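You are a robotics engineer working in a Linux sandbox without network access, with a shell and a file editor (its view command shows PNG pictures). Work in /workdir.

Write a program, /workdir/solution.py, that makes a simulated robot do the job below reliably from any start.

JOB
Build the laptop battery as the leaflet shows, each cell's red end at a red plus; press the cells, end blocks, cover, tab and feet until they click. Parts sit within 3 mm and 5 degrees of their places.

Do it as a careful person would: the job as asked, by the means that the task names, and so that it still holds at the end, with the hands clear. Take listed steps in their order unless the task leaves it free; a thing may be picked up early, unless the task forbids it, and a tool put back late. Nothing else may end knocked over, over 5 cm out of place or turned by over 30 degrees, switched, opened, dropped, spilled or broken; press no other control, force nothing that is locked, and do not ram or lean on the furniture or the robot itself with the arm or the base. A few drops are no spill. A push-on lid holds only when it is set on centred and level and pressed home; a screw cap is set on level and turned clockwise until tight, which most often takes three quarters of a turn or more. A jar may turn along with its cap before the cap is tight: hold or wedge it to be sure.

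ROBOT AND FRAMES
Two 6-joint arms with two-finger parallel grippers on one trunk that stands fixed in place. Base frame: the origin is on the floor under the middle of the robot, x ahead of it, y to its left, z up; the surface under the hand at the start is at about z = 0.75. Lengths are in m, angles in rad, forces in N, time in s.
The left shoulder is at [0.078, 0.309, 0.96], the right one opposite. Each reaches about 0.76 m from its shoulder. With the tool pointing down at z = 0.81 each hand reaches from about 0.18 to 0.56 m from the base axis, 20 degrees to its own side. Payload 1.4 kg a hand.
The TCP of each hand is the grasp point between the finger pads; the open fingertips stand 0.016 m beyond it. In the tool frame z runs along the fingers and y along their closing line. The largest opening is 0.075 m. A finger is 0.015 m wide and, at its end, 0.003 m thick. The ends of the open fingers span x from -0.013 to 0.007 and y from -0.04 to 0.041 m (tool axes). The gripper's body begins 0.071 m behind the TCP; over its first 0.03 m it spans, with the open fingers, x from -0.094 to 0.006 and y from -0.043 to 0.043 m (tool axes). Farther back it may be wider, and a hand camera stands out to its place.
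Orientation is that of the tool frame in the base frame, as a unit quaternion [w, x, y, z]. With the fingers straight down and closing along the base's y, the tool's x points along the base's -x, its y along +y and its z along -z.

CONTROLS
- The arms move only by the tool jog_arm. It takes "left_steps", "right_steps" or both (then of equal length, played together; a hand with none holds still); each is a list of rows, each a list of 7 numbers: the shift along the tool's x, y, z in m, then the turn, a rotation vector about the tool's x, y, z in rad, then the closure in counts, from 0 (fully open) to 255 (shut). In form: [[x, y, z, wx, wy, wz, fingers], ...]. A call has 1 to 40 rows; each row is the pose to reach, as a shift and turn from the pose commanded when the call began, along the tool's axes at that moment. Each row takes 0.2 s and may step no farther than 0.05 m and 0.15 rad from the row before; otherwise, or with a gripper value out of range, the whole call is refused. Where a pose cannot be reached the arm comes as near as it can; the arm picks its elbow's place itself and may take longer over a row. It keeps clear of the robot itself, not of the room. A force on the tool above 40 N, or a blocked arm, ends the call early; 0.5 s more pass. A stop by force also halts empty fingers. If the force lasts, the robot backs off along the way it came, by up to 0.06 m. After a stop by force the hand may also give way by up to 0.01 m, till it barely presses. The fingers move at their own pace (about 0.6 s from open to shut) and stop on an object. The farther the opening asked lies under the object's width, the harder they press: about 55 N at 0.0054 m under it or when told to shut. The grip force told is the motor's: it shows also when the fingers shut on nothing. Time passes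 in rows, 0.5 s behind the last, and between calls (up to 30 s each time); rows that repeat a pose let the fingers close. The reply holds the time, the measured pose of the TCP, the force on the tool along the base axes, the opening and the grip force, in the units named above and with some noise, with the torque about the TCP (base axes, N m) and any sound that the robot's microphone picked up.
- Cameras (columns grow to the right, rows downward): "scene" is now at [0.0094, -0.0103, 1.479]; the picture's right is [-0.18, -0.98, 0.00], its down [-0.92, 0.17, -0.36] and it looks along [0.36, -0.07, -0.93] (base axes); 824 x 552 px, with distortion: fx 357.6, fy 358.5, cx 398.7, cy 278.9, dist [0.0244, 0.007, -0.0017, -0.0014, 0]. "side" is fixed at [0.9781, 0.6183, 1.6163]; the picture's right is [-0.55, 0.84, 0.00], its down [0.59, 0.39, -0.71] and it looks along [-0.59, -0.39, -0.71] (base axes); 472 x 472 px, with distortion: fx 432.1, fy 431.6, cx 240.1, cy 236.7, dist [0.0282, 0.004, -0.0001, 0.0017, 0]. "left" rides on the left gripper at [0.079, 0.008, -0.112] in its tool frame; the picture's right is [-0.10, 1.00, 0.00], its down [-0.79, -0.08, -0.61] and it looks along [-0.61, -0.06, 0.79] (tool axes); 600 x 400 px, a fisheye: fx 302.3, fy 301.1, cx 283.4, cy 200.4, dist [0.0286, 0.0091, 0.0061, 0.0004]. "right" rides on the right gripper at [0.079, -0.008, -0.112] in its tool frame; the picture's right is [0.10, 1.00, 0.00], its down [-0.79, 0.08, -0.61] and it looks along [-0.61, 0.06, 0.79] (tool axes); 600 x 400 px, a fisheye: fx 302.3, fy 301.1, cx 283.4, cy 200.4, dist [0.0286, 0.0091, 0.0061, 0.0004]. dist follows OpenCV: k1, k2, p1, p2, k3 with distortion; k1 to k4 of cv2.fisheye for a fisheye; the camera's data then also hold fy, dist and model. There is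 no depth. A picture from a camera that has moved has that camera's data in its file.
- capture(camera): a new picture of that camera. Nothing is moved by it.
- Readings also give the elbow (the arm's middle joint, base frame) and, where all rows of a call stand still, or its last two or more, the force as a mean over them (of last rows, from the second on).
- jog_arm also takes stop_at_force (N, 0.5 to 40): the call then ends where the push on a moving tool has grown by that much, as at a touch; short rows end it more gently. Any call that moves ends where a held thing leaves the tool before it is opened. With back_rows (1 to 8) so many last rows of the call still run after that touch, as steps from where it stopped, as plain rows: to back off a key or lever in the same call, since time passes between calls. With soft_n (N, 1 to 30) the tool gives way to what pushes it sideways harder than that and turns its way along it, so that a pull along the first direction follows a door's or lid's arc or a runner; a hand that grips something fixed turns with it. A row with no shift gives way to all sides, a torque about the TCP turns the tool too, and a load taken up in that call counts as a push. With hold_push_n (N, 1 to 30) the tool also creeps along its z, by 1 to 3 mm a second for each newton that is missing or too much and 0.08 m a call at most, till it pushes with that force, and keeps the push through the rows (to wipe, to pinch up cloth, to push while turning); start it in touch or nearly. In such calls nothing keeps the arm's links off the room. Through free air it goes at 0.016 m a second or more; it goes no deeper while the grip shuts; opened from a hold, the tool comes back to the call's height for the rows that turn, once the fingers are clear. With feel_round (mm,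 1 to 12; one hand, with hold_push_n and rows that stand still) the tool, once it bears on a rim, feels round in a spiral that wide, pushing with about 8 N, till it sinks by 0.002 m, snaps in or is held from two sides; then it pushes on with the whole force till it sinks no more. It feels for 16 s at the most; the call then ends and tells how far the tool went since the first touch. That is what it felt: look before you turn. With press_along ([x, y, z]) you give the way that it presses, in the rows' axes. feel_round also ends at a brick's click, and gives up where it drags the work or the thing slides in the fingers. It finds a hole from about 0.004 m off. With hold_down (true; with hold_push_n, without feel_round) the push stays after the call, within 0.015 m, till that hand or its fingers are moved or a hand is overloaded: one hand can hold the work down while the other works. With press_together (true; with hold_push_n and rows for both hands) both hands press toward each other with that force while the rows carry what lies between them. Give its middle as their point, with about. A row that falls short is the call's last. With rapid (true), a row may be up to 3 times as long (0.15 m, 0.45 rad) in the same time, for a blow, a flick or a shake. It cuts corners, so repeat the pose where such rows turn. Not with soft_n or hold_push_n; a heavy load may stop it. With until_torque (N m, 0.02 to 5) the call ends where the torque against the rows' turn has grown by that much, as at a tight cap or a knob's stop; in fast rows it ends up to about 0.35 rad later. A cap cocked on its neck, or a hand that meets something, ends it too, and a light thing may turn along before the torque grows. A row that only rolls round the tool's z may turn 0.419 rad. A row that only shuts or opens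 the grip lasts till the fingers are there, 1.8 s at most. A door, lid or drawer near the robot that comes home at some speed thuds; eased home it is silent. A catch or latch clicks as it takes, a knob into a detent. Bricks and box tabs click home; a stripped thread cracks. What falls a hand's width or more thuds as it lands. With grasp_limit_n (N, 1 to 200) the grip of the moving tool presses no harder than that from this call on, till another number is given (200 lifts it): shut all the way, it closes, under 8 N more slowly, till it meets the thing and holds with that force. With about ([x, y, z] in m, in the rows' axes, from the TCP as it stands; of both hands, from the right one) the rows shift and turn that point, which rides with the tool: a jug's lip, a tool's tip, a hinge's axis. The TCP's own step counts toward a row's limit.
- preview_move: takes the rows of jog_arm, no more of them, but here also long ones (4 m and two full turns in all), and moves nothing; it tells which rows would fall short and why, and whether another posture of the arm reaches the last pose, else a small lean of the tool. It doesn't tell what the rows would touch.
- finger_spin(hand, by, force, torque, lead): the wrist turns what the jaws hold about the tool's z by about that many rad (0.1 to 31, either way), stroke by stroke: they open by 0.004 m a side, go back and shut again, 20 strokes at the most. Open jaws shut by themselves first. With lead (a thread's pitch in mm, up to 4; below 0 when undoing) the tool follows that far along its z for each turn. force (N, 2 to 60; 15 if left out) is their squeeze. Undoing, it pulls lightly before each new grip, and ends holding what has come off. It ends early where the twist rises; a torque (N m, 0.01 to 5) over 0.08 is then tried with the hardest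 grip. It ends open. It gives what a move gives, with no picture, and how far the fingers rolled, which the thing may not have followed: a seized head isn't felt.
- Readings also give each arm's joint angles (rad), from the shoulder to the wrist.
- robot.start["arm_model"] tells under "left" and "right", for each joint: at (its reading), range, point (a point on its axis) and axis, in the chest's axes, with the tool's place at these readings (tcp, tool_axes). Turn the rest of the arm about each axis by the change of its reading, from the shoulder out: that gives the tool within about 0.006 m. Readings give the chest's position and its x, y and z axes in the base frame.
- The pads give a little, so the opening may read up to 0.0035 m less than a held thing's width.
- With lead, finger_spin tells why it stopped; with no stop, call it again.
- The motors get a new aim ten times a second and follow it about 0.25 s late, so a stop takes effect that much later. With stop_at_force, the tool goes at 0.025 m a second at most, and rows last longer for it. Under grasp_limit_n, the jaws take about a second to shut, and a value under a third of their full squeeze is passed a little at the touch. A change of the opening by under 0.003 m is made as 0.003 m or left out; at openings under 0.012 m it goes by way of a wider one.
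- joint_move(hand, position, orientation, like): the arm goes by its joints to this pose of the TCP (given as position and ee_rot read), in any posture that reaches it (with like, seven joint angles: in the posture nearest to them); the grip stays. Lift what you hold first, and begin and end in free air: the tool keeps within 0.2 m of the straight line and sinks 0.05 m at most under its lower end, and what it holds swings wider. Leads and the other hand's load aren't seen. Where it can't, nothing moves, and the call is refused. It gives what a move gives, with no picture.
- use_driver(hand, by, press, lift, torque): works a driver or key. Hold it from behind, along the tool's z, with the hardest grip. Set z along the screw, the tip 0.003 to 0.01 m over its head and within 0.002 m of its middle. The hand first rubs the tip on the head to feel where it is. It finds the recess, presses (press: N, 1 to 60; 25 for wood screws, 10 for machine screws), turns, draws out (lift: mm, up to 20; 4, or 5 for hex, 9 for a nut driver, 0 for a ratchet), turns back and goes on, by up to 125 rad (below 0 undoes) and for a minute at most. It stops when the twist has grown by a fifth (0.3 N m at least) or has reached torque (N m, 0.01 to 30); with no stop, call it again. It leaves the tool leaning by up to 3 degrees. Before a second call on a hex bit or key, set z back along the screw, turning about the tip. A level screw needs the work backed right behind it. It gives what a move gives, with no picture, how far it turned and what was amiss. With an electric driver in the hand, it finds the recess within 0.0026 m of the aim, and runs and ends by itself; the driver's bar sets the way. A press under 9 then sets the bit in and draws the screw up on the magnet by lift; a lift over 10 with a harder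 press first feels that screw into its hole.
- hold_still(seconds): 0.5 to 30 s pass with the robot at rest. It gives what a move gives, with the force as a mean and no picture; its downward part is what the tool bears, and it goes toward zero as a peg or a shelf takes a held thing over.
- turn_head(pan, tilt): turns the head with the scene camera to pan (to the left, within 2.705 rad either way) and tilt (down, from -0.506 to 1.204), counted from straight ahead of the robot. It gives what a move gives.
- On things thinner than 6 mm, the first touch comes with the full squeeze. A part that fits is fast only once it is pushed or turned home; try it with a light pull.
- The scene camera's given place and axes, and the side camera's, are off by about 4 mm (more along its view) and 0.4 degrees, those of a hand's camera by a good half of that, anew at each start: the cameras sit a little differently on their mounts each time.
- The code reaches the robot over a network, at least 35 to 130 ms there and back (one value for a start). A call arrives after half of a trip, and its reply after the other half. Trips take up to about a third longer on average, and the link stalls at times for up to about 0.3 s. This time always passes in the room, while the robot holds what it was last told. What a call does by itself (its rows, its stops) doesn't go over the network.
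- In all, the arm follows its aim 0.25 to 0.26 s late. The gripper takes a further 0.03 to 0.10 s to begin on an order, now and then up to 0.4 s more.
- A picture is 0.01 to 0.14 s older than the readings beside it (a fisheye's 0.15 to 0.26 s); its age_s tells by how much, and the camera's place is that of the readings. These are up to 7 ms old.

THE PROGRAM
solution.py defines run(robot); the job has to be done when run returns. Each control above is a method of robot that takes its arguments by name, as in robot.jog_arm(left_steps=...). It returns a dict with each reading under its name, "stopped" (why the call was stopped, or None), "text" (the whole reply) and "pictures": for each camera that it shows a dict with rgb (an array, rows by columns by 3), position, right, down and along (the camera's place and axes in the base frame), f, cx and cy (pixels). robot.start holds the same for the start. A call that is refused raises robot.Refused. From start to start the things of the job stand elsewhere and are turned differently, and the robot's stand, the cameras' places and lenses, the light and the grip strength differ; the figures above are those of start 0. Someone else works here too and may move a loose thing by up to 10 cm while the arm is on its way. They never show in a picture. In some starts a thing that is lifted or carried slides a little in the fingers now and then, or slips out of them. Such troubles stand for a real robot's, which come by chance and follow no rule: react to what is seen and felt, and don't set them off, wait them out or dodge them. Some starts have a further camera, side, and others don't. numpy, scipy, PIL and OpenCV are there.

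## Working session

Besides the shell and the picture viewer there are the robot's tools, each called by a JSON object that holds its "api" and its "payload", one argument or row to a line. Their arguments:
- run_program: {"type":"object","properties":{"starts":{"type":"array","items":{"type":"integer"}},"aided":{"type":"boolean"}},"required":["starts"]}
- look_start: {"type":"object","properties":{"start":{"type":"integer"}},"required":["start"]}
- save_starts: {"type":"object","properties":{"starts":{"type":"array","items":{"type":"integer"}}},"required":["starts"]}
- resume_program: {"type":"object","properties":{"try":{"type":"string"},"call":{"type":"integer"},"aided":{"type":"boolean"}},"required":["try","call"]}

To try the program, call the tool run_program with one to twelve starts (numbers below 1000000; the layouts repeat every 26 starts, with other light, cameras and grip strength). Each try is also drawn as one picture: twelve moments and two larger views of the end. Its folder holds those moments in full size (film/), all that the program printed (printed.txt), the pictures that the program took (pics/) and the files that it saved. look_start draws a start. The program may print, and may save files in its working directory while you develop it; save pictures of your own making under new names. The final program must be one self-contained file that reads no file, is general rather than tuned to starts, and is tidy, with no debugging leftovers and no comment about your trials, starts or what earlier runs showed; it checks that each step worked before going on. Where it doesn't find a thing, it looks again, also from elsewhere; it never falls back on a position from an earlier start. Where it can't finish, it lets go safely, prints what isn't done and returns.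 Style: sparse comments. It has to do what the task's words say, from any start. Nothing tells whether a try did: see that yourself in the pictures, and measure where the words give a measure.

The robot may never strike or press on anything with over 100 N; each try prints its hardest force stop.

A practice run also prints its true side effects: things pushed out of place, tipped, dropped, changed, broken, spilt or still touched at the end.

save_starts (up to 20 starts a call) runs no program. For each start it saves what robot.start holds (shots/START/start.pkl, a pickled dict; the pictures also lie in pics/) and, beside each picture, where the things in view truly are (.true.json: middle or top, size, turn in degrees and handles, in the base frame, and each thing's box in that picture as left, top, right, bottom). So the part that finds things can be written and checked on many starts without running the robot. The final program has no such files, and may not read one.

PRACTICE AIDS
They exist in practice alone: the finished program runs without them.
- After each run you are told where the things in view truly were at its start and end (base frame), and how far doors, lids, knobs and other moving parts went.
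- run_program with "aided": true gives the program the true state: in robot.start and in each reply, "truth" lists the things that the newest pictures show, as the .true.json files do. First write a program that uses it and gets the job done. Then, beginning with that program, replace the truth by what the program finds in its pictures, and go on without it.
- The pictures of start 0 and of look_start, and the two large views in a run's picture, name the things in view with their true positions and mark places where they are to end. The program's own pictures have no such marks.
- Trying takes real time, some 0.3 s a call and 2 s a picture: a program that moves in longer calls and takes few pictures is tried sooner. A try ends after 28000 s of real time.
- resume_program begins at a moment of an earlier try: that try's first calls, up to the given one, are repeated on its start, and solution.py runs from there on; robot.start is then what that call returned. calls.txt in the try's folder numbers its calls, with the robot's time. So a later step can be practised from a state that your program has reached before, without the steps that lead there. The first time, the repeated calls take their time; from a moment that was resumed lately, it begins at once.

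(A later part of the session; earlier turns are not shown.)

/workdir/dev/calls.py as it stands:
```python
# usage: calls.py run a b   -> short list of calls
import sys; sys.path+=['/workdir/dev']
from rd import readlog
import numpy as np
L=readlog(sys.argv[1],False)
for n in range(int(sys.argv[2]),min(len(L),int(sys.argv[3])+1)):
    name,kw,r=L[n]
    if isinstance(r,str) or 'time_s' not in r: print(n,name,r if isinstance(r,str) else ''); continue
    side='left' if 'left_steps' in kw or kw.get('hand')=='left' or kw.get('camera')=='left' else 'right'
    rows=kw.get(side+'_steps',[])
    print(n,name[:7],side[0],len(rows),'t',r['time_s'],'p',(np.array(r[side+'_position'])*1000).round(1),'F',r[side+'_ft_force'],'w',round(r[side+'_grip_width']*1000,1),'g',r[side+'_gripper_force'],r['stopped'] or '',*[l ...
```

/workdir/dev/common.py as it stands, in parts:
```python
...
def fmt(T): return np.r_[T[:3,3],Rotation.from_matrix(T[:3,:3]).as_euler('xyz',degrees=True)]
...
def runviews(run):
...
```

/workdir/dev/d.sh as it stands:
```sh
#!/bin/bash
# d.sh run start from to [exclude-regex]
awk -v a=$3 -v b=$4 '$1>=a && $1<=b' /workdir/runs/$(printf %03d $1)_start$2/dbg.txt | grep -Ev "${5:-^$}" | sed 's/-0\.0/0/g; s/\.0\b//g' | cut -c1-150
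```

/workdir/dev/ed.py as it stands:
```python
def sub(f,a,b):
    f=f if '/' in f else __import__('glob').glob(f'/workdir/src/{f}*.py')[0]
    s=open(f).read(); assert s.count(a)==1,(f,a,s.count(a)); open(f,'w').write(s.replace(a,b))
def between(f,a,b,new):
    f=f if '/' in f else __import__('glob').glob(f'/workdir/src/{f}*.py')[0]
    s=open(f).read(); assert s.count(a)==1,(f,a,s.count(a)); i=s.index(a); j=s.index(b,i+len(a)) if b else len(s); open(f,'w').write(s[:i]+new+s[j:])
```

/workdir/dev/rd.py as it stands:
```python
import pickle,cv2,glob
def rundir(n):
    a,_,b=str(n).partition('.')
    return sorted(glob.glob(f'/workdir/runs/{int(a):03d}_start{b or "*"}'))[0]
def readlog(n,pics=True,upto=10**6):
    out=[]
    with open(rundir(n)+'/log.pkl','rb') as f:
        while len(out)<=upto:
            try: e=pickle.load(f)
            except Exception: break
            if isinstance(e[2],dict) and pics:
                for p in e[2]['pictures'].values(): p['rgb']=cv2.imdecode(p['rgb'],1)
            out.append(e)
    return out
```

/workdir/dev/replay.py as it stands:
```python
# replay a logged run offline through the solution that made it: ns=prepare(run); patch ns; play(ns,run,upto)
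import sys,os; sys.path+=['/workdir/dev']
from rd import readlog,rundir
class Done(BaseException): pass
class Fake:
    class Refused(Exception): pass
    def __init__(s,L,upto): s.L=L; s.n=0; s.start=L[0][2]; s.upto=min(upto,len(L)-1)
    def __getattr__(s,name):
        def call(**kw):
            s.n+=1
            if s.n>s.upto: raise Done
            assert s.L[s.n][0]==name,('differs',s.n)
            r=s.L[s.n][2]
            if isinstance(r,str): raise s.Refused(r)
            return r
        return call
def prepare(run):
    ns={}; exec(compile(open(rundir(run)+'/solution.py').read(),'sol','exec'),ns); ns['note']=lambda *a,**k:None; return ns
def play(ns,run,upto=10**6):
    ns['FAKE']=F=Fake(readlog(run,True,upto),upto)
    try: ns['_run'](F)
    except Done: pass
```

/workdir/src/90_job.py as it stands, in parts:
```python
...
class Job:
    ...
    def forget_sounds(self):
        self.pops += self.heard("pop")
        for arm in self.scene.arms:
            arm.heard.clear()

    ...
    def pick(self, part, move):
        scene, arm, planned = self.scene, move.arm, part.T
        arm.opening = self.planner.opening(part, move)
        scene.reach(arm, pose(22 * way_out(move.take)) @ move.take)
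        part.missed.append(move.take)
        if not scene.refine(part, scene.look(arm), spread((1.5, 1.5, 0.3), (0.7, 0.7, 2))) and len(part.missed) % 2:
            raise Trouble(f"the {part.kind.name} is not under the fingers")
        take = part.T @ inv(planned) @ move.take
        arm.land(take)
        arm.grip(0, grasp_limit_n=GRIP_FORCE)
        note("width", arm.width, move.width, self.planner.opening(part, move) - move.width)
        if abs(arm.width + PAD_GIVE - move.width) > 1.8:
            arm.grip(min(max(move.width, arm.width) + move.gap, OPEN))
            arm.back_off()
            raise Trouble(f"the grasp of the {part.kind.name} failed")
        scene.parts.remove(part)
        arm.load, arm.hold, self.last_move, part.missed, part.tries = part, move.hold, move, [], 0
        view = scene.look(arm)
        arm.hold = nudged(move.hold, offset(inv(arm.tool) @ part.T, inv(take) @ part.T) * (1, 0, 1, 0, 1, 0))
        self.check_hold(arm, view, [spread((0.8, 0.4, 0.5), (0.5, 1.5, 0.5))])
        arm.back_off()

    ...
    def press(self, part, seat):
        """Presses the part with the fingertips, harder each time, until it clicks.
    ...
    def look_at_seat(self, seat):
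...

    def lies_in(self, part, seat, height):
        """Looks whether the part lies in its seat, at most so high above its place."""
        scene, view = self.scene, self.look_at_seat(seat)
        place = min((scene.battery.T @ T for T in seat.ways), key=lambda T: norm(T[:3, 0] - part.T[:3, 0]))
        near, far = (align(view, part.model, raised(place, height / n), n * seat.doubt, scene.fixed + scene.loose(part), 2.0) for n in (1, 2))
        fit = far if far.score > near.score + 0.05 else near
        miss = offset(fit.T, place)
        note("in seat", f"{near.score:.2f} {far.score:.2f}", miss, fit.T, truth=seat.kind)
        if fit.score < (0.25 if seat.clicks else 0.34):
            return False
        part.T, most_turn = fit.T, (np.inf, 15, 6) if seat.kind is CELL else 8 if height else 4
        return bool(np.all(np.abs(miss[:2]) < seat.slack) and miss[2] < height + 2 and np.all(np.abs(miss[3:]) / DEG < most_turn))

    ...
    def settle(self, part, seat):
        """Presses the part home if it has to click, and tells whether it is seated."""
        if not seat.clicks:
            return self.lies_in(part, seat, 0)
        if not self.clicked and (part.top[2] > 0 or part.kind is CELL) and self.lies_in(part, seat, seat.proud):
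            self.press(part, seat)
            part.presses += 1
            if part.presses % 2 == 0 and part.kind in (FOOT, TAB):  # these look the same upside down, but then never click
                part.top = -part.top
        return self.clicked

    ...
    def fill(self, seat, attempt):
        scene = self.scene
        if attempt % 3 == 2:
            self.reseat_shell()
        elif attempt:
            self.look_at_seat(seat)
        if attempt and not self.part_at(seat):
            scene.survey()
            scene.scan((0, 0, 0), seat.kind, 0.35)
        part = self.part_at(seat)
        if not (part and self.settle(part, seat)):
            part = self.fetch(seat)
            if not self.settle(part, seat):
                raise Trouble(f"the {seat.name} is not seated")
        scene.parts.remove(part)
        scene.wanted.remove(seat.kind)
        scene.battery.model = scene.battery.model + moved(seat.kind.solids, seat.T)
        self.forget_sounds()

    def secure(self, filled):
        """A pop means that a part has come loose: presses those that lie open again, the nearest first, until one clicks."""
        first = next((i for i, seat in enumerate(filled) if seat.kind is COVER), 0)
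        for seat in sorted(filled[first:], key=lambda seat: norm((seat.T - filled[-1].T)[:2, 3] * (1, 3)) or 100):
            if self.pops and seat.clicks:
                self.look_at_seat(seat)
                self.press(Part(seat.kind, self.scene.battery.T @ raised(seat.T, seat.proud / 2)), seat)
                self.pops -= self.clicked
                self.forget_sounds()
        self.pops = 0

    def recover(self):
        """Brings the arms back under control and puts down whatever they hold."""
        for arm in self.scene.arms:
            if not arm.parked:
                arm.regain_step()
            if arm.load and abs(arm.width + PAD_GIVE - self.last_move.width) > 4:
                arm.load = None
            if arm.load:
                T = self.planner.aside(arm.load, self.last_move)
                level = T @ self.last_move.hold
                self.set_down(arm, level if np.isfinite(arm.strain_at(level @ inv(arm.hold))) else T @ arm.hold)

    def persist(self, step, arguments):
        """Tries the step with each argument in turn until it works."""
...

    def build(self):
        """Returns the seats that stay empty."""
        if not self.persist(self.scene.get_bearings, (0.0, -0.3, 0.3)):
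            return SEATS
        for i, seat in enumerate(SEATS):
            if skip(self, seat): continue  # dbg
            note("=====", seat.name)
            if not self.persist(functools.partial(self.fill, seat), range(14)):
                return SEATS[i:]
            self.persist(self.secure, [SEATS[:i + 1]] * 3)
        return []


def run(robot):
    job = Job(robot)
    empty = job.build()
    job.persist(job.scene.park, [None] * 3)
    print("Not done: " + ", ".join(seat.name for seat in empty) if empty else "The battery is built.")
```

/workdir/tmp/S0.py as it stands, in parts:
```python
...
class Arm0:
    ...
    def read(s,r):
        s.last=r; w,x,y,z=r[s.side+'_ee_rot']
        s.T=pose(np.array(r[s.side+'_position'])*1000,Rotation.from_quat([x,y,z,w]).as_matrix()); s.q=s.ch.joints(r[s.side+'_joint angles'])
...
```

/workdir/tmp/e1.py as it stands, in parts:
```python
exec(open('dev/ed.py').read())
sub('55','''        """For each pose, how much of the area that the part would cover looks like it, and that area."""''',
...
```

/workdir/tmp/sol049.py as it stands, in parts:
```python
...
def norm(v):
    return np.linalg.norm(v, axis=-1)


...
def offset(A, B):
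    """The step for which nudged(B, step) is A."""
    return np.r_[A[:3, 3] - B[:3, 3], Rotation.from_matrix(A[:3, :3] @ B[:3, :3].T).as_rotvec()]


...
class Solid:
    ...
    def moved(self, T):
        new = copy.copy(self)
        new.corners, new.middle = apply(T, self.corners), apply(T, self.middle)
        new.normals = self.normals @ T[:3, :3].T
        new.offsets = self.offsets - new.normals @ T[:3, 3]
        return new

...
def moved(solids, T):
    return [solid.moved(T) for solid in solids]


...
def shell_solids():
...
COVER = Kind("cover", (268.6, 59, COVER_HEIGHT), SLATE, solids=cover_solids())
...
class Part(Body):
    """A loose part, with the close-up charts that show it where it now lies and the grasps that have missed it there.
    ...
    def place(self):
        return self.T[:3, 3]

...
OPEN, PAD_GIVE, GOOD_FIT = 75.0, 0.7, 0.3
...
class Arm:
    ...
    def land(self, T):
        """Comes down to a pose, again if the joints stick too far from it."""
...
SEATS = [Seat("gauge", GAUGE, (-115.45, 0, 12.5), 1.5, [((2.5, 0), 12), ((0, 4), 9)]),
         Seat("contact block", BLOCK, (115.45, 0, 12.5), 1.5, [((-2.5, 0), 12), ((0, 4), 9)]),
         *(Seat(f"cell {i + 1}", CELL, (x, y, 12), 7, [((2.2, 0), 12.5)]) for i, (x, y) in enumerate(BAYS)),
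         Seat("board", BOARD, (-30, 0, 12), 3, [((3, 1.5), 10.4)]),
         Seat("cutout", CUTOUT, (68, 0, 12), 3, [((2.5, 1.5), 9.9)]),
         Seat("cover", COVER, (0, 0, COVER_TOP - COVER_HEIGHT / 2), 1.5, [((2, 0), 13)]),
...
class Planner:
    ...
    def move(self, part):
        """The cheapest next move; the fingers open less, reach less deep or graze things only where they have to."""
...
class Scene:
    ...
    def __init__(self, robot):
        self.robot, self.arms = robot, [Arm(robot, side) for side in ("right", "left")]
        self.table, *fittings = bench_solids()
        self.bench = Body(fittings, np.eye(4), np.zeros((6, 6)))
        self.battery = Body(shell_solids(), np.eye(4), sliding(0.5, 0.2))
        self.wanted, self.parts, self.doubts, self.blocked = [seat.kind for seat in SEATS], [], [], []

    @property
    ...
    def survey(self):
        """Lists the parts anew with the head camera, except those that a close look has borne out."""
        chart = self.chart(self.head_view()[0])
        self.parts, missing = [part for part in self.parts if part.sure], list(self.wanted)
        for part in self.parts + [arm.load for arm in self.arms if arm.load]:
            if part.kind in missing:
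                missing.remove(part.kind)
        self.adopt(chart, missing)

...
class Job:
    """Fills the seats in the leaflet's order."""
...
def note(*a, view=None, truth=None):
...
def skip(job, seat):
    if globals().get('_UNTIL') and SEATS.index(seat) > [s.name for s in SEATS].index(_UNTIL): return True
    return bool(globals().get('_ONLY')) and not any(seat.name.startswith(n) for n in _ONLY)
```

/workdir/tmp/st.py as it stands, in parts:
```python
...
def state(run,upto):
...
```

```bash
cd /workdir && cat > tmp/h2.py <<'E'
import sys,glob,re; sys.path+=['/workdir/dev']
from rd import readlog
import numpy as np
for R in ('047','048','049'):
  rows=[]
  for d in sorted(glob.glob(f'runs/{R}_start*')):
    run=f"{int(d[5:8])}.{d.split('start')[1]}"
    L=readlog(run,False)
    for line in open(d+'/dbg.txt'):
        w=line.split()
        if w[1]=='landed': land=np.array(line.split('[')[1].split(']')[0].split(),float)
        if w[1]=='width':
            n=int(w[0]); side='left' if 'left_steps' in L[n][1] else 'right'
            P=[np.array(L[k][2][side+'_position'])*1000 for k in (n-2,n-1,n)] if R!='047' else [np.array(L[k][2][side+'_position'])*1000 for k in (n-1,n-1,n)]
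            rows.append((run,n,float(w[3]),land[2],P[1]-P[0],P[2]-P[1]))
  for name,sel in (('end',[r for r in rows if r[2]>60]),('other',[r for r in rows if r[2]<60])):
    a=np.array([[r[3],r[4][2],r[5][2],r[3]+r[4][2]+r[5][2]] for r in sel])
    print(R,name,len(sel)); print(np.percentile(a,[1,5,25,50,75,95,99],axis=0).T.round(1))
  if R!='047':
    for r in sorted([r for r in rows if r[2]>60],key=lambda r:r[3]+r[4][2]+r[5][2])[:10]: print(r[0],r[1],r[3],r[4].round(1),r[5].round(1))
E
python3 tmp/h2.py
```

```text
047 end 59
[[-1.3 -0.8 -0.2  0.2  0.7  1.1  1.2]
 [ 0.   0.   0.   0.   0.   0.   0. ]
 [-1.6 -1.4 -0.7 -0.2  0.   0.2  0.5]
 [-1.8 -1.3 -0.6 -0.2  0.4  1.   1.4]]
047 other 150
[[-1.3 -1.  -0.4  0.2  0.7  1.2  1.5]
 [ 0.   0.   0.   0.   0.   0.   0. ]
 [-3.5 -2.7 -1.3 -0.4 -0.1  0.7  3. ]
 [-3.4 -2.5 -1.3 -0.5  0.3  1.2  3.3]]
048 end 54
[[-1.2 -1.  -0.3  0.2  0.6  1.2  1.2]
 [-0.3 -0.   0.2  0.6  1.   1.5  1.6]
 [-0.1 -0.   0.   0.1  0.1  0.2  0.8]
 [-0.9 -0.5  0.4  0.9  1.3  2.   2.6]]
048 other 141
[[-1.5 -1.2 -0.4  0.1  0.6  1.3  1.9]
 [-0.9 -0.3  0.3  0.5  0.8  1.3  2.3]
 [-0.2  0.   0.   0.1  0.1  0.9  4.2]
 [-1.5 -0.9  0.2  0.7  1.4  2.9  5.5]]
48.121 116 -0.8 [-0.1  0.3 -0.4] [0.1 0.1 0.1]
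48.160 150 -1.0 [0.2 0.5 0.2] [ 0.  -0.2  0. ]
48.117 104 -0.9 [ 0.3 -0.3  0.1] [0.  0.1 0.1]
48.119 182 -1.2 [0.2 0.3 0.8] [0.  0.3 0. ]
48.124 145 -0.2 [0.4 0.3 0. ] [ 0.  -0.1  0.1]
48.118 156 0.3 [ 0.1  0.3 -0.3] [0.2 0.2 0. ]
48.118 297 -0.3 [ 0.4 -0.9  0.2] [0.4 0.1 0.2]
48.119 158 0.2 [-0.2  1.2  0. ] [ 0.2 -1.  -0.1]
48.153 208 -0.3 [ 0.3 -0.4  0.3] [0.1 0.2 0.1]
48.153 232 0.1 [ 0.1 -0.7  0.1] [0. 0. 0.]
049 end 58
[[-1.1 -0.9 -0.5 -0.   0.6  1.2  1.3]
 [-3.  -0.   0.4  0.6  0.9  1.2  1.7]
 [-0.1 -0.1  0.   0.1  0.1  0.3  0.4]
 [-3.3 -0.4  0.2  0.9  1.3  1.8  2. ]]
049 other 148
[[-1.9 -1.2 -0.5 -0.   0.5  1.1  1.5]
 [-0.3  0.   0.2  0.5  0.9  1.4  1.9]
 [-0.3 -0.1  0.   0.1  0.1  0.7  3.2]
 [-1.3 -0.7  0.2  0.7  1.2  2.2  5.4]]
49.183 224 -0.1 [ 0.6 -2.6 -4. ] [0.1 0.3 0.1]
49.178 291 -0.5 [-0.6 -2.1 -2.2] [0.  0.3 0. ]
49.177 315 -1.0 [-0.1  0.5  0.4] [-0.4 -0.4  0.1]
49.174 223 -0.8 [0.5 0.7 0.4] [ 0.  -0.1  0. ]
49.186 241 -0.8 [0.3 0.4 0.5] [ 0.   0.1 -0.1]
49.180 166 -0.8 [0.4 0.4 0.5] [ 0.  -0.3  0. ]
49.177 216 -1.2 [ 0.2 -1.2  1. ] [ 0.1 -0.2  0. ]
49.162 136 -0.9 [0.6 0.5 0.7] [0.1 0.1 0.1]
49.175 204 -0.9 [ 0.7 -0.3  0.7] [ 0.1 -0.2  0.1]
49.178 193 0.7 [ 0.   0.8 -0.8] [0.  0.1 0.1]
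```

```bash
cd /workdir; cat dev/build.py; cat dev/logwrap.py | head -120
```

```text
import sys,glob,re
src=''.join(open(f).read().rstrip('\n')+'\n\n\n' for f in sorted(glob.glob('/workdir/src/*.py'))).rstrip('\n')+'\n'
if 'final' in sys.argv:
    src=''.join(l for l in src.splitlines(True) if not(l.strip().startswith('note(') or l.rstrip().endswith('# dbg')))
else:
    src+=open('/workdir/dev/logwrap.py').read()+'\n'+'\n'.join(sys.argv[1:])+'\n'
compile(src,'s','exec'); open('/workdir/solution.py','w').write(src); print(len(src.splitlines()),'lines')


# ======== development only ========
import pickle as _pk, time as _tm
class _Log:
    def __init__(s, robot):
        s._r = robot; s.start = robot.start; s.Refused = robot.Refused; s.n = 0; s.old = []; s.truth = s.M = s.yaw = None; s.t = 0
        if globals().get('_REPLAY'):
            import sys; sys.path += ['/workdir/dev']
            from rd import readlog
            s.old = readlog(_REPLAY[0])[:_REPLAY[1] + 1]; s.start = s.old[0][2]
            s.undo = _use_old() if len(_REPLAY) > 2 else []
        s.f = open('log.pkl', 'wb'); s._put('start', {}, s.start)
    def _put(s, name, kw, r):
        if isinstance(r, dict):
            s.t = r.get('time_s', s.t)
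            if r.get('pictures'): s.truth = r.get('truth')
            r = dict(r); r['pictures'] = {c: dict(p, rgb=cv2.imencode('.png', p['rgb'])[1]) for c, p in (r.get('pictures') or {}).items()}
        _pk.dump((name, kw, r), s.f); s.f.flush()
    def __getattr__(s, name):
        def call(**kw):
            s.n += 1
            if s.n < len(s.old):
                assert s.old[s.n][0] == name, ('replay differs', s.n, name)
                r = s.old[s.n][2]; s._put(name, kw, r)
                if s.n == len(s.old) - 1:
                    print('==== live from here')
                    for f, code, defaults in s.undo: f.__code__, f.__defaults__ = code, defaults
                if isinstance(r, str): raise s.Refused(r)
                return r
            try: r = getattr(s._r, name)(**kw)
            except s.Refused as e:
                s._put(name, kw, 'REFUSED ' + str(e)); raise
            s._put(name, kw, r); return r
        return call
def _use_old():
    import types
    from rd import rundir
    ns, undo, G = {}, [], globals(); exec(compile(open(rundir(_REPLAY[0]) + '/solution.py').read().split('# ======== dev')[0], 'old', 'exec'), ns)
    def swap(old, new):
        old, new = (getattr(f, 'fget', f) for f in (old, new))
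        if isinstance(old, types.FunctionType) and old.__code__.co_filename == 'old' and old.__code__.co_freevars == new.__code__.co_freevars:
            undo.append((new, new.__code__, new.__defaults__)); new.__code__, new.__defaults__ = old.__code__, old.__defaults__
    for k, v in ns.items():
        if k == 'run': continue
        if k not in G: G[k] = types.FunctionType(v.__code__, G, k, v.__defaults__) if isinstance(v, types.FunctionType) else v
        elif isinstance(v, type) and v is not G[k]:
            for n, f in vars(v).items():
                if n in vars(G[k]): swap(f, vars(G[k])[n])
                elif isinstance(f, types.FunctionType): setattr(G[k], n, types.FunctionType(f.__code__, G, n, f.__defaults__))
        else: swap(v, G[k])
    return undo
_run = run
def run(robot):
    global _LOG
    _LOG = _Log(robot); t = _tm.time(); c = _tm.process_time()
    try: _run(_LOG)
    finally: print('calls', _LOG.n, 'sim s', round(_LOG.t), 'MB', __import__('resource').getrusage(0).ru_maxrss // 1024, 'real s', round(_tm.time() - t), 'cpu s', round(_tm.process_time() - c))
import warnings as _w; _w.filterwarnings('ignore', 'Gimbal')
np.set_printoptions(suppress=True, precision=1, linewidth=200)
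_NAMES = {'green round cell': 'cell', 'blue contact block': 'block', 'white charge gauge': 'gauge', 'red protection board': 'board', 'yellow thermal cutout': 'cutout', 'black battery cover': 'cover', 'orange release tab': 'tab', 'grey battery foot': 'foot'}
_dbg = None
def _fmt(a):
    if isinstance(a, np.ndarray) and a.shape == (4, 4): a = np.r_[a[:3, 3], Rotation.from_matrix(a[:3, :3]).as_euler('xyz')]
    if isinstance(a, np.ndarray): return '[' + ' '.join(f'{v:.1f}' for v in (a / [1, 1, 1, DEG, DEG, DEG] if a.shape == (6,) else a.ravel())) + ']'
    return f'{a:.2f}' if isinstance(a, (float, np.floating)) else str(a)
def note(*a, view=None, truth=None):
    global _dbg, _vf
    if _dbg is None: _dbg = open('dbg.txt', 'w', buffering=1); _vf = open('vposes.pkl', 'wb')
    extra = ''
    if view is not None: _pk.dump((_LOG.n, view.T, np.packbits(view.hidden)), _vf); _vf.flush()
    if truth is not None and _LOG.truth:
        mat = [t for t in _LOG.truth if 'mat board' in t['name'] and 'centre' in t]
        if mat: _LOG.M = pose(np.r_[np.array(mat[0]['centre'][:2]) * 1000, 760], EZ * mat[0]['yaw'] * DEG) @ pose((0, 40, 0)); _LOG.yaw = mat[0]['yaw']
        c = [(apply(inv(_LOG.M), np.array(t['centre']) * 1000), t) for t in _LOG.truth if _NAMES.get(t['name']) == truth.name and 'centre' in t and _LOG.M is not None]
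        if c:
            p, t = min(c, key=lambda e: norm(e[0] - a[-1][:3, 3])); extra = f"TRUE {_fmt(p)} y{(t.get('yaw', 0) - _LOG.yaw + 180) % 360 - 180:.0f} t{t.get('tilt')}"
    print(_LOG.n, *map(_fmt, a), extra, file=_dbg)
def skip(job, seat):
    if globals().get('_UNTIL') and SEATS.index(seat) > [s.name for s in SEATS].index(_UNTIL): return True
    return bool(globals().get('_ONLY')) and not any(seat.name.startswith(n) for n in _ONLY)
```

```bash
cd /workdir && cat > solution.py <<'E'
import numpy as np
def run(robot):
    for w in (61.8, 65.4, 65.9, 67.3):
        r = robot.jog_arm(right_steps=[[0,0,0,0,0,0,255*(1-w/75)]]*2)
        print(w, r['right_grip_width'], r['right_gripper_force'], np.round(np.array(r['right_position'])*1000,1), r['right_ft_force'], [l for l in r['text'].splitlines() if not l.startswith(('left','right','chest','head ','time'))])
E
```

```text
(no output)
```

{"api": "resume_program", "payload": {
  "try": "049_start183",
  "call": 233,
  "aided": true
}}

```text
start 183: the program ran to its end; ended at 430 s after 4 calls; force stops 1, the hardest at 63 N; side effects: none; picture: runs/050_start183/film.png
truly, at the start (base frame, m): red protection board middle [0.522, -0.286, 0.769], turned -8.0 degrees; yellow thermal cutout middle [0.352, -0.237, 0.769], turned 107.0 degrees; green round cell middle [0.374, 0.28, 0.769], turned -88.0 degrees; green round cell middle [0.343, 0.181, 0.769], turned 86.0 degrees; green round cell middle [0.432, 0.281, 0.769], turned 92.0 degrees; green round cell middle [0.434, 0.185, 0.769], turned -88.0 degrees; green round cell middle [0.49, 0.283, 0.769], turned -88.0 degrees; green round cell middle [0.515, 0.189, 0.771], turned 150.0 degrees; blue contact block middle [0.433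, -0.308, 0.767], turned 14.0 degrees; white charge gauge middle [0.316, -0.034, 0.757], turned 172.0 degrees; black battery cover middle [0.381, 0.002, 0.768], turned -88.0 degrees; orange release tab middle [0.471, -0.363, 0.755], turned 172.0 degrees; grey battery foot middle [0.313, 0.064, 0.755], turned 157.0 degrees; grey battery foot middle [0.439, -0.184, 0.765], turned -178.0 degrees; battery mat board middle [0.439, 0.004, 0.758], turned -88.0 degrees; num key middle [0.587, 0.264, 0.774], slid to -0.0 (shut 0.0, open 0.002)
truly, at the end (base frame, m): red protection board middle [0.546, -0.272, 0.776], turned 0.0 degrees; yellow thermal cutout middle [0.365, -0.239, 0.764], turned 109.0 degrees; green round cell middle [0.495, 0.074, 0.773], turned -88.0 degrees; green round cell middle [0.478, -0.064, 0.781], turned -88.0 degrees; green round cell middle [0.463, 0.004, 0.776], turned -89.0 degrees; green round cell middle [0.497, 0.005, 0.773], turned -88.0 degrees; green round cell middle [0.5, -0.064, 0.773], turned -88.0 degrees; green round cell middle [0.461, 0.073, 0.774], turned -88.0 degrees; blue contact block middle [0.485, -0.106, 0.786], turned -169.0 degrees; white charge gauge middle [0.476, 0.12, 0.773], turned 91.0 degrees; black battery cover middle [0.408, -0.023, 0.768], turned -84.0 degrees; orange release tab middle [0.471, -0.363, 0.755], turned 172.0 degrees; grey battery foot middle [0.313, 0.064, 0.755], turned 157.0 degrees; grey battery foot middle [0.473, -0.186, 0.765], turned 130.0 degrees; grey battery shell middle [0.48, 0.005, 0.768], turned -88.0 degrees; battery mat board middle [0.441, 0.004, 0.758], turned -88.0 degrees
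truly, parts that move: num key slides from 0 (shut) to 2 (open) mm: -0 at the start, -0 to -0 on the way, -0 at the end; top key slides from 0 (shut) to 2 (open) mm: -0 at the start, -0 to -0 on the way, -0 at the end; prt key slides from 0 (shut) to 2 (open) mm: -0 at the start, -0 to -0 on the way, -0 at the end; f five key slides from 0 (shut) to 2 (open) mm: -0 at the start, -0 to -0 on the way, -0 at the end; f four key slides from 0 (shut) to 2 (open) mm: -0 at the start, -0 to -0 on the way, -0 at the end; f two key slides from 0 (shut) to 2 (open) mm: -0 at the start, -0 to -0 on the way, -0 at the end; f one key slides from 0 (shut) to 2 (open) mm: -0 at the start, -0 to -0 on the way, -0 at the end; fan wheel turns from 0 (shut) to 360 (open) degrees: -0 at the start, -0 to -0 on the way, -0 at the end
61.8 0.0644 24.6 [463.9 -67.  793.6] [0.0, -0.3, 0.0] []
65.4 0.0744 0.0 [466.3 -68.1 813.1] [-3.8, -2.3, 1.8] ['heard: pop', 'stops so far: 1, the hardest at 63 N', 'stopped in row 2 (right hand): the force on the tool passed its limit at 63 N (the readings are from after the stop); the commanded pose is now the measured one']
65.9 0.0672 0.0 [465.3 -68.4 813.4] [-3.6, -2.9, 1.2] ['stops so far: 1, the hardest at 63 N']
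67.3 0.0672 0.1 [465.3 -68.4 813.4] [-3.9, -3.4, 0.8] ['stops so far: 1, the hardest at 63 N']
```

```bash
cd /workdir && dev/d.sh 49 177 245 272 "shell" | head -30; python3 dev/calls.py 49.177 263 270; dev/d.sh 47 123 385 395 "shell"
```

```text
247 look l 0.83/476 0.00/0 [0.2 1.5 0.3 0.2 0 0] 
247 hold 0.55/108 [0 -0.1 0.1 -0.1 0.2 -0.2] 16.80 
247 hold 0.56/108 [-0.5 -0.1 0.8 -0.1 0 -0.2] 16.80 
248 set down [1.5 -0.4 -0.4 -0.1 -0.2 -0.3] 
253 look l 0.64/497 0.66/230 [-0.1 -0.3 -0.6 -0.1 0.1 -0.1] 
253 measure cell 0.83 True [-275.5 -97.4 9 0 0 0.2] TRUE [-274.2 -100.4 9] y0 t4
253 refine cell 0.70/165 True [-276.1 -97.8 8.9 0 0.8 -0.2] TRUE [-274.2 -100.4 9] y0 t4
253 plan left 1.45 True take [-275.8 -104.5 26.9 178.9 44 -91] leave [-0.6 -27.7 35.2 180 56 -90.1] 
255 look l 0.58/652 0.57/164 [-0.3 -1.3 -0.7 -0.1 0 0] 
255 refine cell 0.46/200 True [-276 -96.7 9.1 0 0.9 0] TRUE [-274.2 -100.4 9] y0 t4
256 landed [0.1 0.5 1.2 -0.2 0 0.2] 
258 width 63.80 65.00 10.00 
259 look l 0.48/535 0.51/107 [0.3 0.4 0.4 0.1 -0.1 0] 
259 hold 0.49/186 [-0.3 0.1 -0.3 0.1 0 -0.1] 63.80 
264 look l 0.67/156 0.55/645 [0.3 0.2 1 0.1 0 0] 
264 hold 0.60/189 [0.5 0 0.1 0.1 0.1 -0.2] 63.80 
264 hold 0.60/189 [0.6 0 0 0 0.1 -0.3] 63.80 
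266 read [0.4 1.5 -0.2 -0.2 -0.5 0.2] 
267 look l 0.70/35 0.40/262 [0.1 0 -0.2 0 0.1 0.1] 
267 hold 0.55/122 [0.7 0 0.3 0.1 0 -0.2] 63.80 
267 hold 0.55/121 [0.7 0 0.4 0.1 0.1 -0.2] 63.80 
267 eased in [1 1] [0.3 1.2 -1.6 -0.3 -0.6 0.3] [] [-0.5 -15.9 17.4 11.7 -0.6 0.2] TRUE [-0.2 -18 19] y0 t16
267 tips 6.46 
263 jog_arm l 5 t 466.2 p [ 524.8 -122.6  812.3] F [0.5, 0.8, 1.8] w 63.8 g 37.2 
264 capture 
265 jog_arm l 6 t 468.5 p [ 526.3 -122.5  806.2] F [7.3, -10.4, -2.9] w 63.8 g 37.1 
266 jog_arm l 20 t 473.0 p [ 528.7 -124.8  794.3] F [-5.7, 7.4, 3.6] w 63.8 g 36.8 
267 capture 
268 jog_arm l 1 t 474.2 p [ 530.2 -123.4  794.7] F [-2.4, 4.2, -0.2] w 63.8 g 37.0 
269 jog_arm l 2 t 475.2 p [ 529.8 -123.9  794.7] F [-3.6, 4.8, 0.0] w 67.0 g 0.2 
270 jog_arm l 4 t 476.5 p [ 529.7 -125.8  822.9] F [0.8, 0.8, -2.9] w 67.0 g 0.0 
385 width 63.80 65.00 10.00 
386 look l 0.55/611 0.52/110 [-0.2 0 0 0 0 0] 
386 hold 0.53/123 [0.2 0.1 0.1 0 0 0] 63.80 
391 look l 0.67/171 0.56/631 [0.5 0.2 0.1 0.1 0.1 -0.1] 
391 hold 0.58/180 [-0.2 0 0 0 -0.2 0.1] 63.80 
391 hold 0.59/181 [-0.3 -0.1 0.3 0 -1.2 0.1] 63.80 
393 read [0.2 0.5 -0.8 0 -0.6 0] 
394 look l 0.63/43 0.40/250 [0.5 0.3 -0.2 0.1 0.2 0] 
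394 hold 0.58/113 [0.3 0 0.2 0 0 -0.1] 63.80 
394 hold 0.57/114 [0.2 0 0.5 0 0.3 -0.1] 63.80 
394 eased in [1 1] [0.3 0.9 -1.5 -0.1 -0.5 0.1] [] [-0.4 -16.2 17.6 11.9 -0.5 0.1] TRUE [-0.3 -17.9 19] y0 t27
394 tips 2.77 
```

```bash
cd /workdir && python3 - <<'E'
exec(open('dev/ed.py').read())
sub('90',"        if abs(arm.width + PAD_GIVE - move.width) > 1.8:\n","        if abs(arm.width + PAD_GIVE - move.width) > 1.8 or offset(arm.tool, take)[2] < -1.8:\n")
sub('90','''        scene.wanted.remove(seat.kind)
        scene.battery.model = scene.battery.model + moved(seat.kind.solids, seat.T)
''','''        scene.set_filled(scene.filled + [seat])
''')
between('90','    def secure(self','    def recover(self','''    def secure(self, latest):
        """A pop means that a part has come loose: goes over those that lie open, the nearest first, until one is gone or clicks anew."""
        scene = self.scene
        first = next((i for i, seat in enumerate(scene.filled) if seat.kind is COVER), 0)
        for seat in sorted(scene.filled[first:], key=lambda seat: norm((seat.T - latest.T)[:2, 3] * (1, 3)) or 100):
            if self.pops:
                part, filled = Part(seat.kind, scene.battery.T @ seat.T), scene.filled
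                view = self.look_at_seat(seat)
                scene.set_filled([other for other in filled if other is not seat])
                there = self.lies_in(part, seat, view)
                if there:
                    scene.set_filled(filled)
                    if seat.clicks:
                        self.press(part, seat)
                self.pops -= self.clicked or seat.clicks and not there
                self.forget_sounds()
        self.pops = 0

''')
sub('90','''    def lies_in(self, part, seat, height):
        """Looks whether the part lies in its seat, at most so high above its place."""
        scene, view = self.scene, self.look_at_seat(seat)
''','''    def lies_in(self, part, seat, view):
        """Whether the part lies in its seat: all the way down, or ready to be pressed if it has to click."""
        scene, height = self.scene, seat.proud * seat.clicks
''')
sub('90',"self.lies_in(part, seat, 0)","self.lies_in(part, seat, self.look_at_seat(seat))")
sub('90',"self.lies_in(part, seat, seat.proud)","self.lies_in(part, seat, self.look_at_seat(seat))")
between('90','    def build(self','def run(robot','''    def build(self):
        if not self.persist(self.scene.get_bearings, (0.0, -0.3, 0.3)):
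            return
        for _ in range(2 * len(SEATS)):
            seat = next(iter(self.scene.empty), None)
            seat = next((seat for seat in self.scene.empty if not skip(self, seat)), None)  # dbg
            note("=====", seat and seat.name)
            if not (seat and self.persist(functools.partial(self.fill, seat), range(14))):
                return
            self.persist(self.secure, [seat] * 3)


''')
sub('90','''    empty = job.build()
    job.persist(job.scene.park, [None] * 3)
''','''    job.build()
    job.persist(job.scene.park, [None] * 3)
    empty = job.scene.empty
''')
sub('80',"        self.wanted, self.parts, self.doubts, self.blocked = [seat.kind for seat in SEATS], [], [], []\n",'''        self.filled, self.parts, self.doubts, self.blocked = [], [], [], []

    def set_filled(self, seats):
        self.filled = seats
        self.battery.model = shell_solids() + [solid for seat in seats for solid in moved(seat.kind.solids, seat.T)]

    @property
    def empty(self):
        return [seat for seat in SEATS if seat not in self.filled]

    @property
    def wanted(self):
        return [seat.kind for seat in self.empty]
''')
sub('80',"if part.sure], list(self.wanted)","if part.sure], self.wanted")
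E
sed -n '/def secure/,$p' src/90_job.py; cat tmp/st.py
```

```text
    def secure(self, latest):
        """A pop means that a part has come loose: goes over those that lie open, the nearest first, until one is gone or clicks anew."""
        scene = self.scene
        first = next((i for i, seat in enumerate(scene.filled) if seat.kind is COVER), 0)
        for seat in sorted(scene.filled[first:], key=lambda seat: norm((seat.T - latest.T)[:2, 3] * (1, 3)) or 100):
            if self.pops:
                part, filled = Part(seat.kind, scene.battery.T @ seat.T), scene.filled
                view = self.look_at_seat(seat)
                scene.set_filled([other for other in filled if other is not seat])
                there = self.lies_in(part, seat, view)
                if there:
                    scene.set_filled(filled)
                    if seat.clicks:
                        self.press(part, seat)
                self.pops -= self.clicked or seat.clicks and not there
                self.forget_sounds()
        self.pops = 0

    def recover(self):
        """Brings the arms back under control and puts down whatever they hold."""
        for arm in self.scene.arms:
            if not arm.parked:
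                arm.regain_step()
            if arm.load and abs(arm.width + PAD_GIVE - self.last_move.width) > 4:
                arm.load = None
            if arm.load:
                T = self.planner.aside(arm.load, self.last_move)
                level = T @ self.last_move.hold
                self.set_down(arm, level if np.isfinite(arm.strain_at(level @ inv(arm.hold))) else T @ arm.hold)

    def persist(self, step, arguments):
        """Tries the step with each argument in turn until it works."""
        for argument in arguments:
            try:
                self.recover()
                step(argument)
                return True
            except (Trouble, self.robot.Refused) as trouble:
                print(f"Trouble: {trouble}")
                note("TROUBLE", trouble)
        return False

    def build(self):
        if not self.persist(self.scene.get_bearings, (0.0, -0.3, 0.3)):
            return
        for _ in range(2 * len(SEATS)):
            seat = next(iter(self.scene.empty), None)
            seat = next((seat for seat in self.scene.empty if not skip(self, seat)), None)  # dbg
            note("=====", seat and seat.name)
            if not (seat and self.persist(functools.partial(self.fill, seat), range(14))):
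                return
            self.persist(self.secure, [seat] * 3)


def run(robot):
    job = Job(robot)
    job.build()
    job.persist(job.scene.park, [None] * 3)
    empty = job.scene.empty
    print("Not done: " + ", ".join(seat.name for seat in empty) if empty else "The battery is built.")
# state(run,upto): the Job of a logged run at that call, with its classes swapped for the current sources'
exec(open('/workdir/dev/common.py').read())
import replay,os
def state(run,upto):
    f=f'/workdir/tmp/state_{run}_{upto}.pkl'
    if not os.path.exists(f):
        ns=replay.prepare(run); jobs=[]; J=ns['Job']; i0=J.__init__
        def init(s,r): i0(s,r); jobs.append(s)
        J.__init__=init; replay.play(ns,run,upto); sc=jobs[0].scene
        d=dict(arms=[dict(q=a.q,heading=a.heading,mount=a.mount,parked=a.parked,stand=a.calibration.stand,x=a.calibration.x,P=a.calibration.P) for a in sc.arms],
               parts=[(p.kind.name,p.T,p.sure) for p in sc.parts],bT=sc.battery.T,wanted=[k.name for k in sc.wanted])
        pickle.dump(d,open(f,'wb'))
    d=pickle.load(open(f,'rb'))
    class R: start=readlog(run,True,0)[0][2]
    S=Scene(R)
    for a,s in zip(S.arms,d['arms']):
        a.calibration=Calibration(a.chain,np.eye(4))
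        for k in ('stand','x','P'): setattr(a.calibration,k,s.pop(k))
        a.__dict__.update(s)
    for n,T,sure in d['parts']: S.parts.append(Part(KINDS_BY[n],T)); S.parts[-1].sure=sure
    S.battery.T=d['bT']; S.wanted=[KINDS_BY[n] for n in d['wanted']]
    for seat in SEATS[:len(SEATS)-len(S.wanted)]: S.battery.model=S.battery.model+moved(seat.kind.solids,seat.T)
    return S
def leanof(T): return np.degrees(np.arccos(-T[2,2]))
```

```bash
cd /workdir && python3 - <<'E'
s=open('tmp/st.py').read()
a=s.index("    S.battery.T=d['bT']"); b=s.index("    return S")
s=s[:a]+"    S.battery.T=d['bT']; S.set_filled(SEATS[:len(SEATS)-len(d['wanted'])])\n"+s[b:]
open('tmp/st.py','w').write(s)
E
dev/d.sh 49 183 270 345 | grep " look " | awk '{printf $1" "}'; cat > tmp/h3.py <<'E'
exec(open('tmp/st.py').read())
S=state('49.183',271); V=runviews('49.183')
J=Job.__new__(Job); J.scene=S
import subprocess
calls=[int(l.split()[0]) for l in open('runs/049_start183/dbg.txt') if l.split()[1]=='look' and 270<int(l.split()[0])<345]
full=SEATS[:8]
for n,name in zip(calls,['cell 5','contact block','cell 6','cell 3','cell 2','cell 4','cell 1','gauge']):
    seat=[s for s in SEATS if s.name==name][0]
    S.set_filled([s for s in full if s is not seat]); p=Part(seat.kind,S.battery.T@seat.T)
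    print(n,name,J.lies_in(p,seat,V[n]),fmt(p.T))
E
time python3 tmp/h3.py 2>&1 | tail -20
```

```text
273 282 291 300 310 322 331 340 Trouble: the cell 6 is not seated
273 cell 5 True [ -1.6 -21.1  17.4  -0.2   1.3   0.1]
282 contact block False [115.1  -0.6  12.6  -0.   -0.   -0. ]
291 cell 6 True [ 67.7 -20.   16.5   0.1   0.5   0.3]
300 cell 3 False [68.7 16.7 12.1 -0.  -0.  -0. ]
310 cell 2 True [-0.8 18.5 13.2 -0.1  1.4  0.9]
322 cell 4 True [-70.5 -17.2  15.3   0.1   3.3   0.8]
331 cell 1 True [-71.   14.9  17.9  -0.1   1.7   0.6]
340 gauge True [-116.7   -0.1   13.5   -0.6    1.3   -0.8]
real	0m56.503s
user	1m42.826s
sys	0m0.355s
```

```bash
cd /workdir && n=$(grep "===== left foot" runs/049_start154/dbg.txt | cut -d' ' -f1); dev/d.sh 49 154 $n 640 "look [lr]|shell|landed|hold|refine|found|head|tips|read|width" | cut -c1-140 | head -70
```

```text
322 ===== left foot 
327 measure foot -0.20 False [-270.6 17.4 5.5 0 0 89.9] TRUE [-7 77.1 0] y-3 t25
329 measure foot 0.54 True [-7.3 76.5 0.7 24.7 2.3 175.1] TRUE [-7 77.1 0] y-3 t25
331 measure foot 0.46 True [-7.3 76.5 0.7 24.7 2.3 174.9] TRUE [-7 77.1 0] y-3 t25
331 plan left 2.51 True take [-11.1 76.4 15.5 -166.2 17.9 -85.4] leave [-81.9 -6.7 44.4 -180 44 -90.1] 
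351 eased in [1 1] [0.6 -0.9 -0.8 -0.4 -0.1 -0.5] [] [-81.7 -1 30.1 0.4 0.1 179.4] TRUE [-80.3 0.4 35] y-1 t3
356 in seat 0.21 0.24 [-4.7 -1.1 -0.9 -3.1 12.9 13.1] [-87.8 -1.4 28.7 1.7 -13.2 -167.1] TRUE [-83.7 -21.5 34] y-90 t95
356 TROUBLE the left foot is not seated 
360 in seat 0.24 0.23 [-4 -1.9 -0.4 5.7 -4.9 1.9] [-87.1 -2.3 29.2 -5.7 4.9 -178.5] TRUE [-83.7 -21.5 34] y-90 t95
362 measure foot 0.47 True [-84.1 -21.4 30.7 -5.3 0.9 -150.9] TRUE [-83.7 -21.5 34] y-90 t95
364 measure foot 0.49 True [-83.9 -20.5 30.9 -6.7 3.9 -150.6] TRUE [-83.7 -21.5 34] y-90 t95
366 measure foot 0.88 True [-83.7 -21 34.1 -49.8 -76.9 -100.6] TRUE [-83.7 -21.5 34] y-90 t95
366 plan right 4.12 False take [-72.6 -16.3 44.9 -166.3 41.3 39.5] leave [-93.9 -61.8 21.7 180 -30.6 60] 
383 set down [-1.8 -1.7 -0.4 -0.4 0 0.2] 
389 measure foot 0.99 True [-92.4 -57.2 5.5 0 0 -121] TRUE [-91.3 -57.4 5] y-120 t180
389 plan right 0.39 True take [-88.7 -59.3 20.2 -179.9 28.3 -31.2] leave [-82.9 -4.5 45.8 180 28 -90.1] 
403 eased in [1 1] [-0.2 0.2 -0.7 0.1 -0.8 0.2] [] [-83.2 -0.3 30.4 -0.1 0.7 -179.9] TRUE [-83.3 -0.5 30] y-180 t179
408 in seat 0.92 0.92 [0.1 -0.8 0.9 0.1 0.8 0.1] [-83 -0.9 30.6 -0.1 -0.8 -179.9] TRUE [-83.3 -0.5 30] y-180 t180
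410 touch [0.9 -0.7 -0.5 -0.1 0 -0.2] [-82.7 -1.3 52.6 180 22 -50.4] 
411 press 14 [-0.3 0.5 -0.2 0 0.1 -0.2] [] 
412 press 20 [-0.5 0.4 0 0 0 0.2] [] 
413 press 26 [-0.8 0.8 0.2 -0.1 -0.2 0.3] [] 
414 press 31 [-1 0.9 0 -0.4 -0.3 -0.1] [] 
415 TROUBLE the left foot is not seated 
424 in seat 0.88 0.87 [-0.4 -0.6 1.1 0.1 -1 0.1] [-83.5 -0.6 30.7 0 1 -180] TRUE [-83.3 -0.5 30] y-180 t180
426 touch [-1.3 -1.6 -3.2 -0.2 0.1 -0.3] [-81.8 1.9 52.5 -180 10 -124.3] 
427 press 14 [-0.2 -0.2 0.3 0 0 0] [] 
428 press 20 [-0.2 0.5 0.1 -0.6 0.4 0.1] [] 
429 press 26 [-0.2 0.2 0.1 0 -0.1 -0.1] [] 
430 press 31 [-0.2 0.2 0.2 -0.2 -0.1 -0.1] [] 
433 measure foot 0.73 True [-83.7 -0.3 30.6 -2.7 2 -179.3] TRUE [-83.3 -0.5 30] y-180 t180
435 measure foot 0.77 True [-83.6 -0.2 30.3 177.4 0.3 -180] TRUE [-83.3 -0.5 30] y-180 t180
435 plan left 14.39 False take [-94.8 -0.7 42.2 178.8 54.1 178.9] leave [-79.9 -120.8 19.3 180 -36 150] 
447 set down [-2.1 -1.7 1.5 -0.3 0.3 0] 
453 measure foot 1.29 True [-91.9 -116.8 8 -29.8 -90 0] TRUE [-91.3 -116.4 8] y90 t90
455 measure foot 1.16 True [-92.1 -116.7 8 -30.4 -90 0] TRUE [-91.3 -116.4 8] y90 t90
455 plan left 7.74 False take [-103.5 -110.1 18.8 179.1 45.9 149.1] leave [-97.5 -110.7 21.4 180 -34.6 -30] 
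468 set down [-1.3 -0.9 -0.8 0 0.6 0.1] 
474 measure foot 1.02 True [-92.2 -114.9 5.5 0 0 149.3] TRUE [-91.3 -115.4 5] y150 t0
474 plan left 0.03 True take [-93.1 -115.7 19.9 -179.4 6.9 -122.3] leave [-83.2 -1.5 45.6 180 8 -90] 
488 eased in [1 1] [0.4 0.6 -0.4 -0.2 -0.5 0.2] [] [-82.6 0.4 30.8 0.2 0.5 -179.8] TRUE [-82.3 -0.6 32] y-180 t1
493 in seat 0.87 0.89 [0.3 0.4 0.7 -2 4.5 -0.7] [-82.6 0 30.4 2.1 -4.6 179.1] TRUE [-82.3 -0.6 31] y-180 t0
495 touch [0.3 -1.7 -1.4 -0.2 0 -0.2] [-80.9 2.5 52.2 -180 10 -124.4] 
496 press 14 [-0.2 -0.1 -0.6 -0.4 0.3 0.1] ['heard: snap'] 
497 ===== right foot 
503 measure foot -0.25 False [-191.5 -40.1 5.5 0 0 -90.4] TRUE [-82.3 -0.6 30] y-180 t0
509 measure foot 01 False [130.7 20.6 8 19.8 -90 0] TRUE [-82.3 -0.6 30] y-180 t0
515 measure foot -0.11 False [-191.5 17 5.5 0 0 -90.1] TRUE [-82.3 -0.6 30] y-180 t0
536 measure foot 09 False [-287.1 -41.1 5.5 0 0 -90.2] TRUE [-82.3 -0.6 30] y-180 t0
546 measure foot 0.57 True [364.9 124.4 -2 -145.7 -90 0] TRUE [367.1 132.6 -5] y-144 t0
548 measure foot 0.49 True [366.5 131.2 -4.5 0 0 -145.1] TRUE [367.1 132.6 -5] y-144 t0
548 plan right 0.63 True take [362.6 129 10.1 -179.5 31.7 -144.8] leave [86.4 -0.7 45.7 180 32 -0.1] 
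562 eased in [1 1] [1.5 3.2 1.7 0.1 0.3 -0.5] [] [83.1 2.6 32.8 0.1 0.3 -0.6] TRUE [79.8 2.6 33] y0 t1
568 eased in [-1 -1] [-1.1 0.7 1.5 -0.1 1.2 -0.6] [] [80.4 0.6 32.6 -0.2 1.3 -0.6] TRUE [76.7 1.7 32] y0 t2
574 eased in [-1 1] [-1.8 0 1.8 0 0.7 0.1] [] [79.9 -0.2 32.9 0 0.7 0] TRUE [75.7 0.7 33] y0 t1
580 eased in [1 -1] [2.6 0.1 0.2 -0.2 -0.1 -0.3] [] [84.3 0.1 31.3 -0.2 -0.1 -0.4] TRUE [80.7 0.6 31] y0 t1
581 TROUBLE the right foot does not go in 
586 set down [0.3 -0.9 0.2 -0.2 0.4 -0.3] 
600 measure foot 1.01 True [272.8 -9 5.5 0 0 -150.5] TRUE [273.6 -8.8 5] y-150 t0
600 plan right 0.03 True take [273.2 -10.1 19.9 -179.7 7.1 -59.9] leave [81.8 -1 45.6 180 8 -89.9] 
614 eased in [1 1] [0.3 -0.4 0.7 -0.8 -0.5 0.5] [] [82 -0.6 31.8 0.9 0.5 -179.5] TRUE [81.7 -0.4 31] y-179 t1
619 in seat 0.89 0.90 [0.1 0.3 0.1 -1.6 -5.6 0.3] [82.2 -0.3 29.8 1.6 5.6 -179.7] TRUE [81.7 -0.4 31] y-180 t0
621 touch [0 -0.7 0.9 0.1 -0.1 -0.1] [81.1 2.4 51.6 180 10 -67.5] 
622 press 14 [-0.5 0.3 -1 -0.1 -0.3 -0.2] ['heard: snap'] 
623 ===== tab 
625 measure tab 1.36 True [218.3 -124.1 5 0 0 54.1] TRUE [218.6 -123.8 5] y-126 t0
625 plan right 0.21 True take [220 -125.7 19.9 -179.9 16.7 -36.1] leave [-0.2 10.3 45.7 180 16 -90.1] 
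639 eased in [1 1] [-0.2 0.1 -0.4 -1.7 -0.8 0.4] [] [-0.2 12.9 30.2 -1.7 -0.8 0.3] TRUE [-0.1 13 31] y-179 t1
```

```bash
cd /workdir
python3 dev/build.py && cp solution.py tmp/sol051.py; python3 -c "print([(s,s%26) for s in (182,184,187,190,191,192,193,194,195,196,197,198)])"; rm -rf runs/02[0-9]_* runs/03[0-4]_*; du -sh runs
```

```text
2169 lines
[(182, 0), (184, 2), (187, 5), (190, 8), (191, 9), (192, 10), (193, 11), (194, 12), (195, 13), (196, 14), (197, 15), (198, 16)]
9.3G	runs
```

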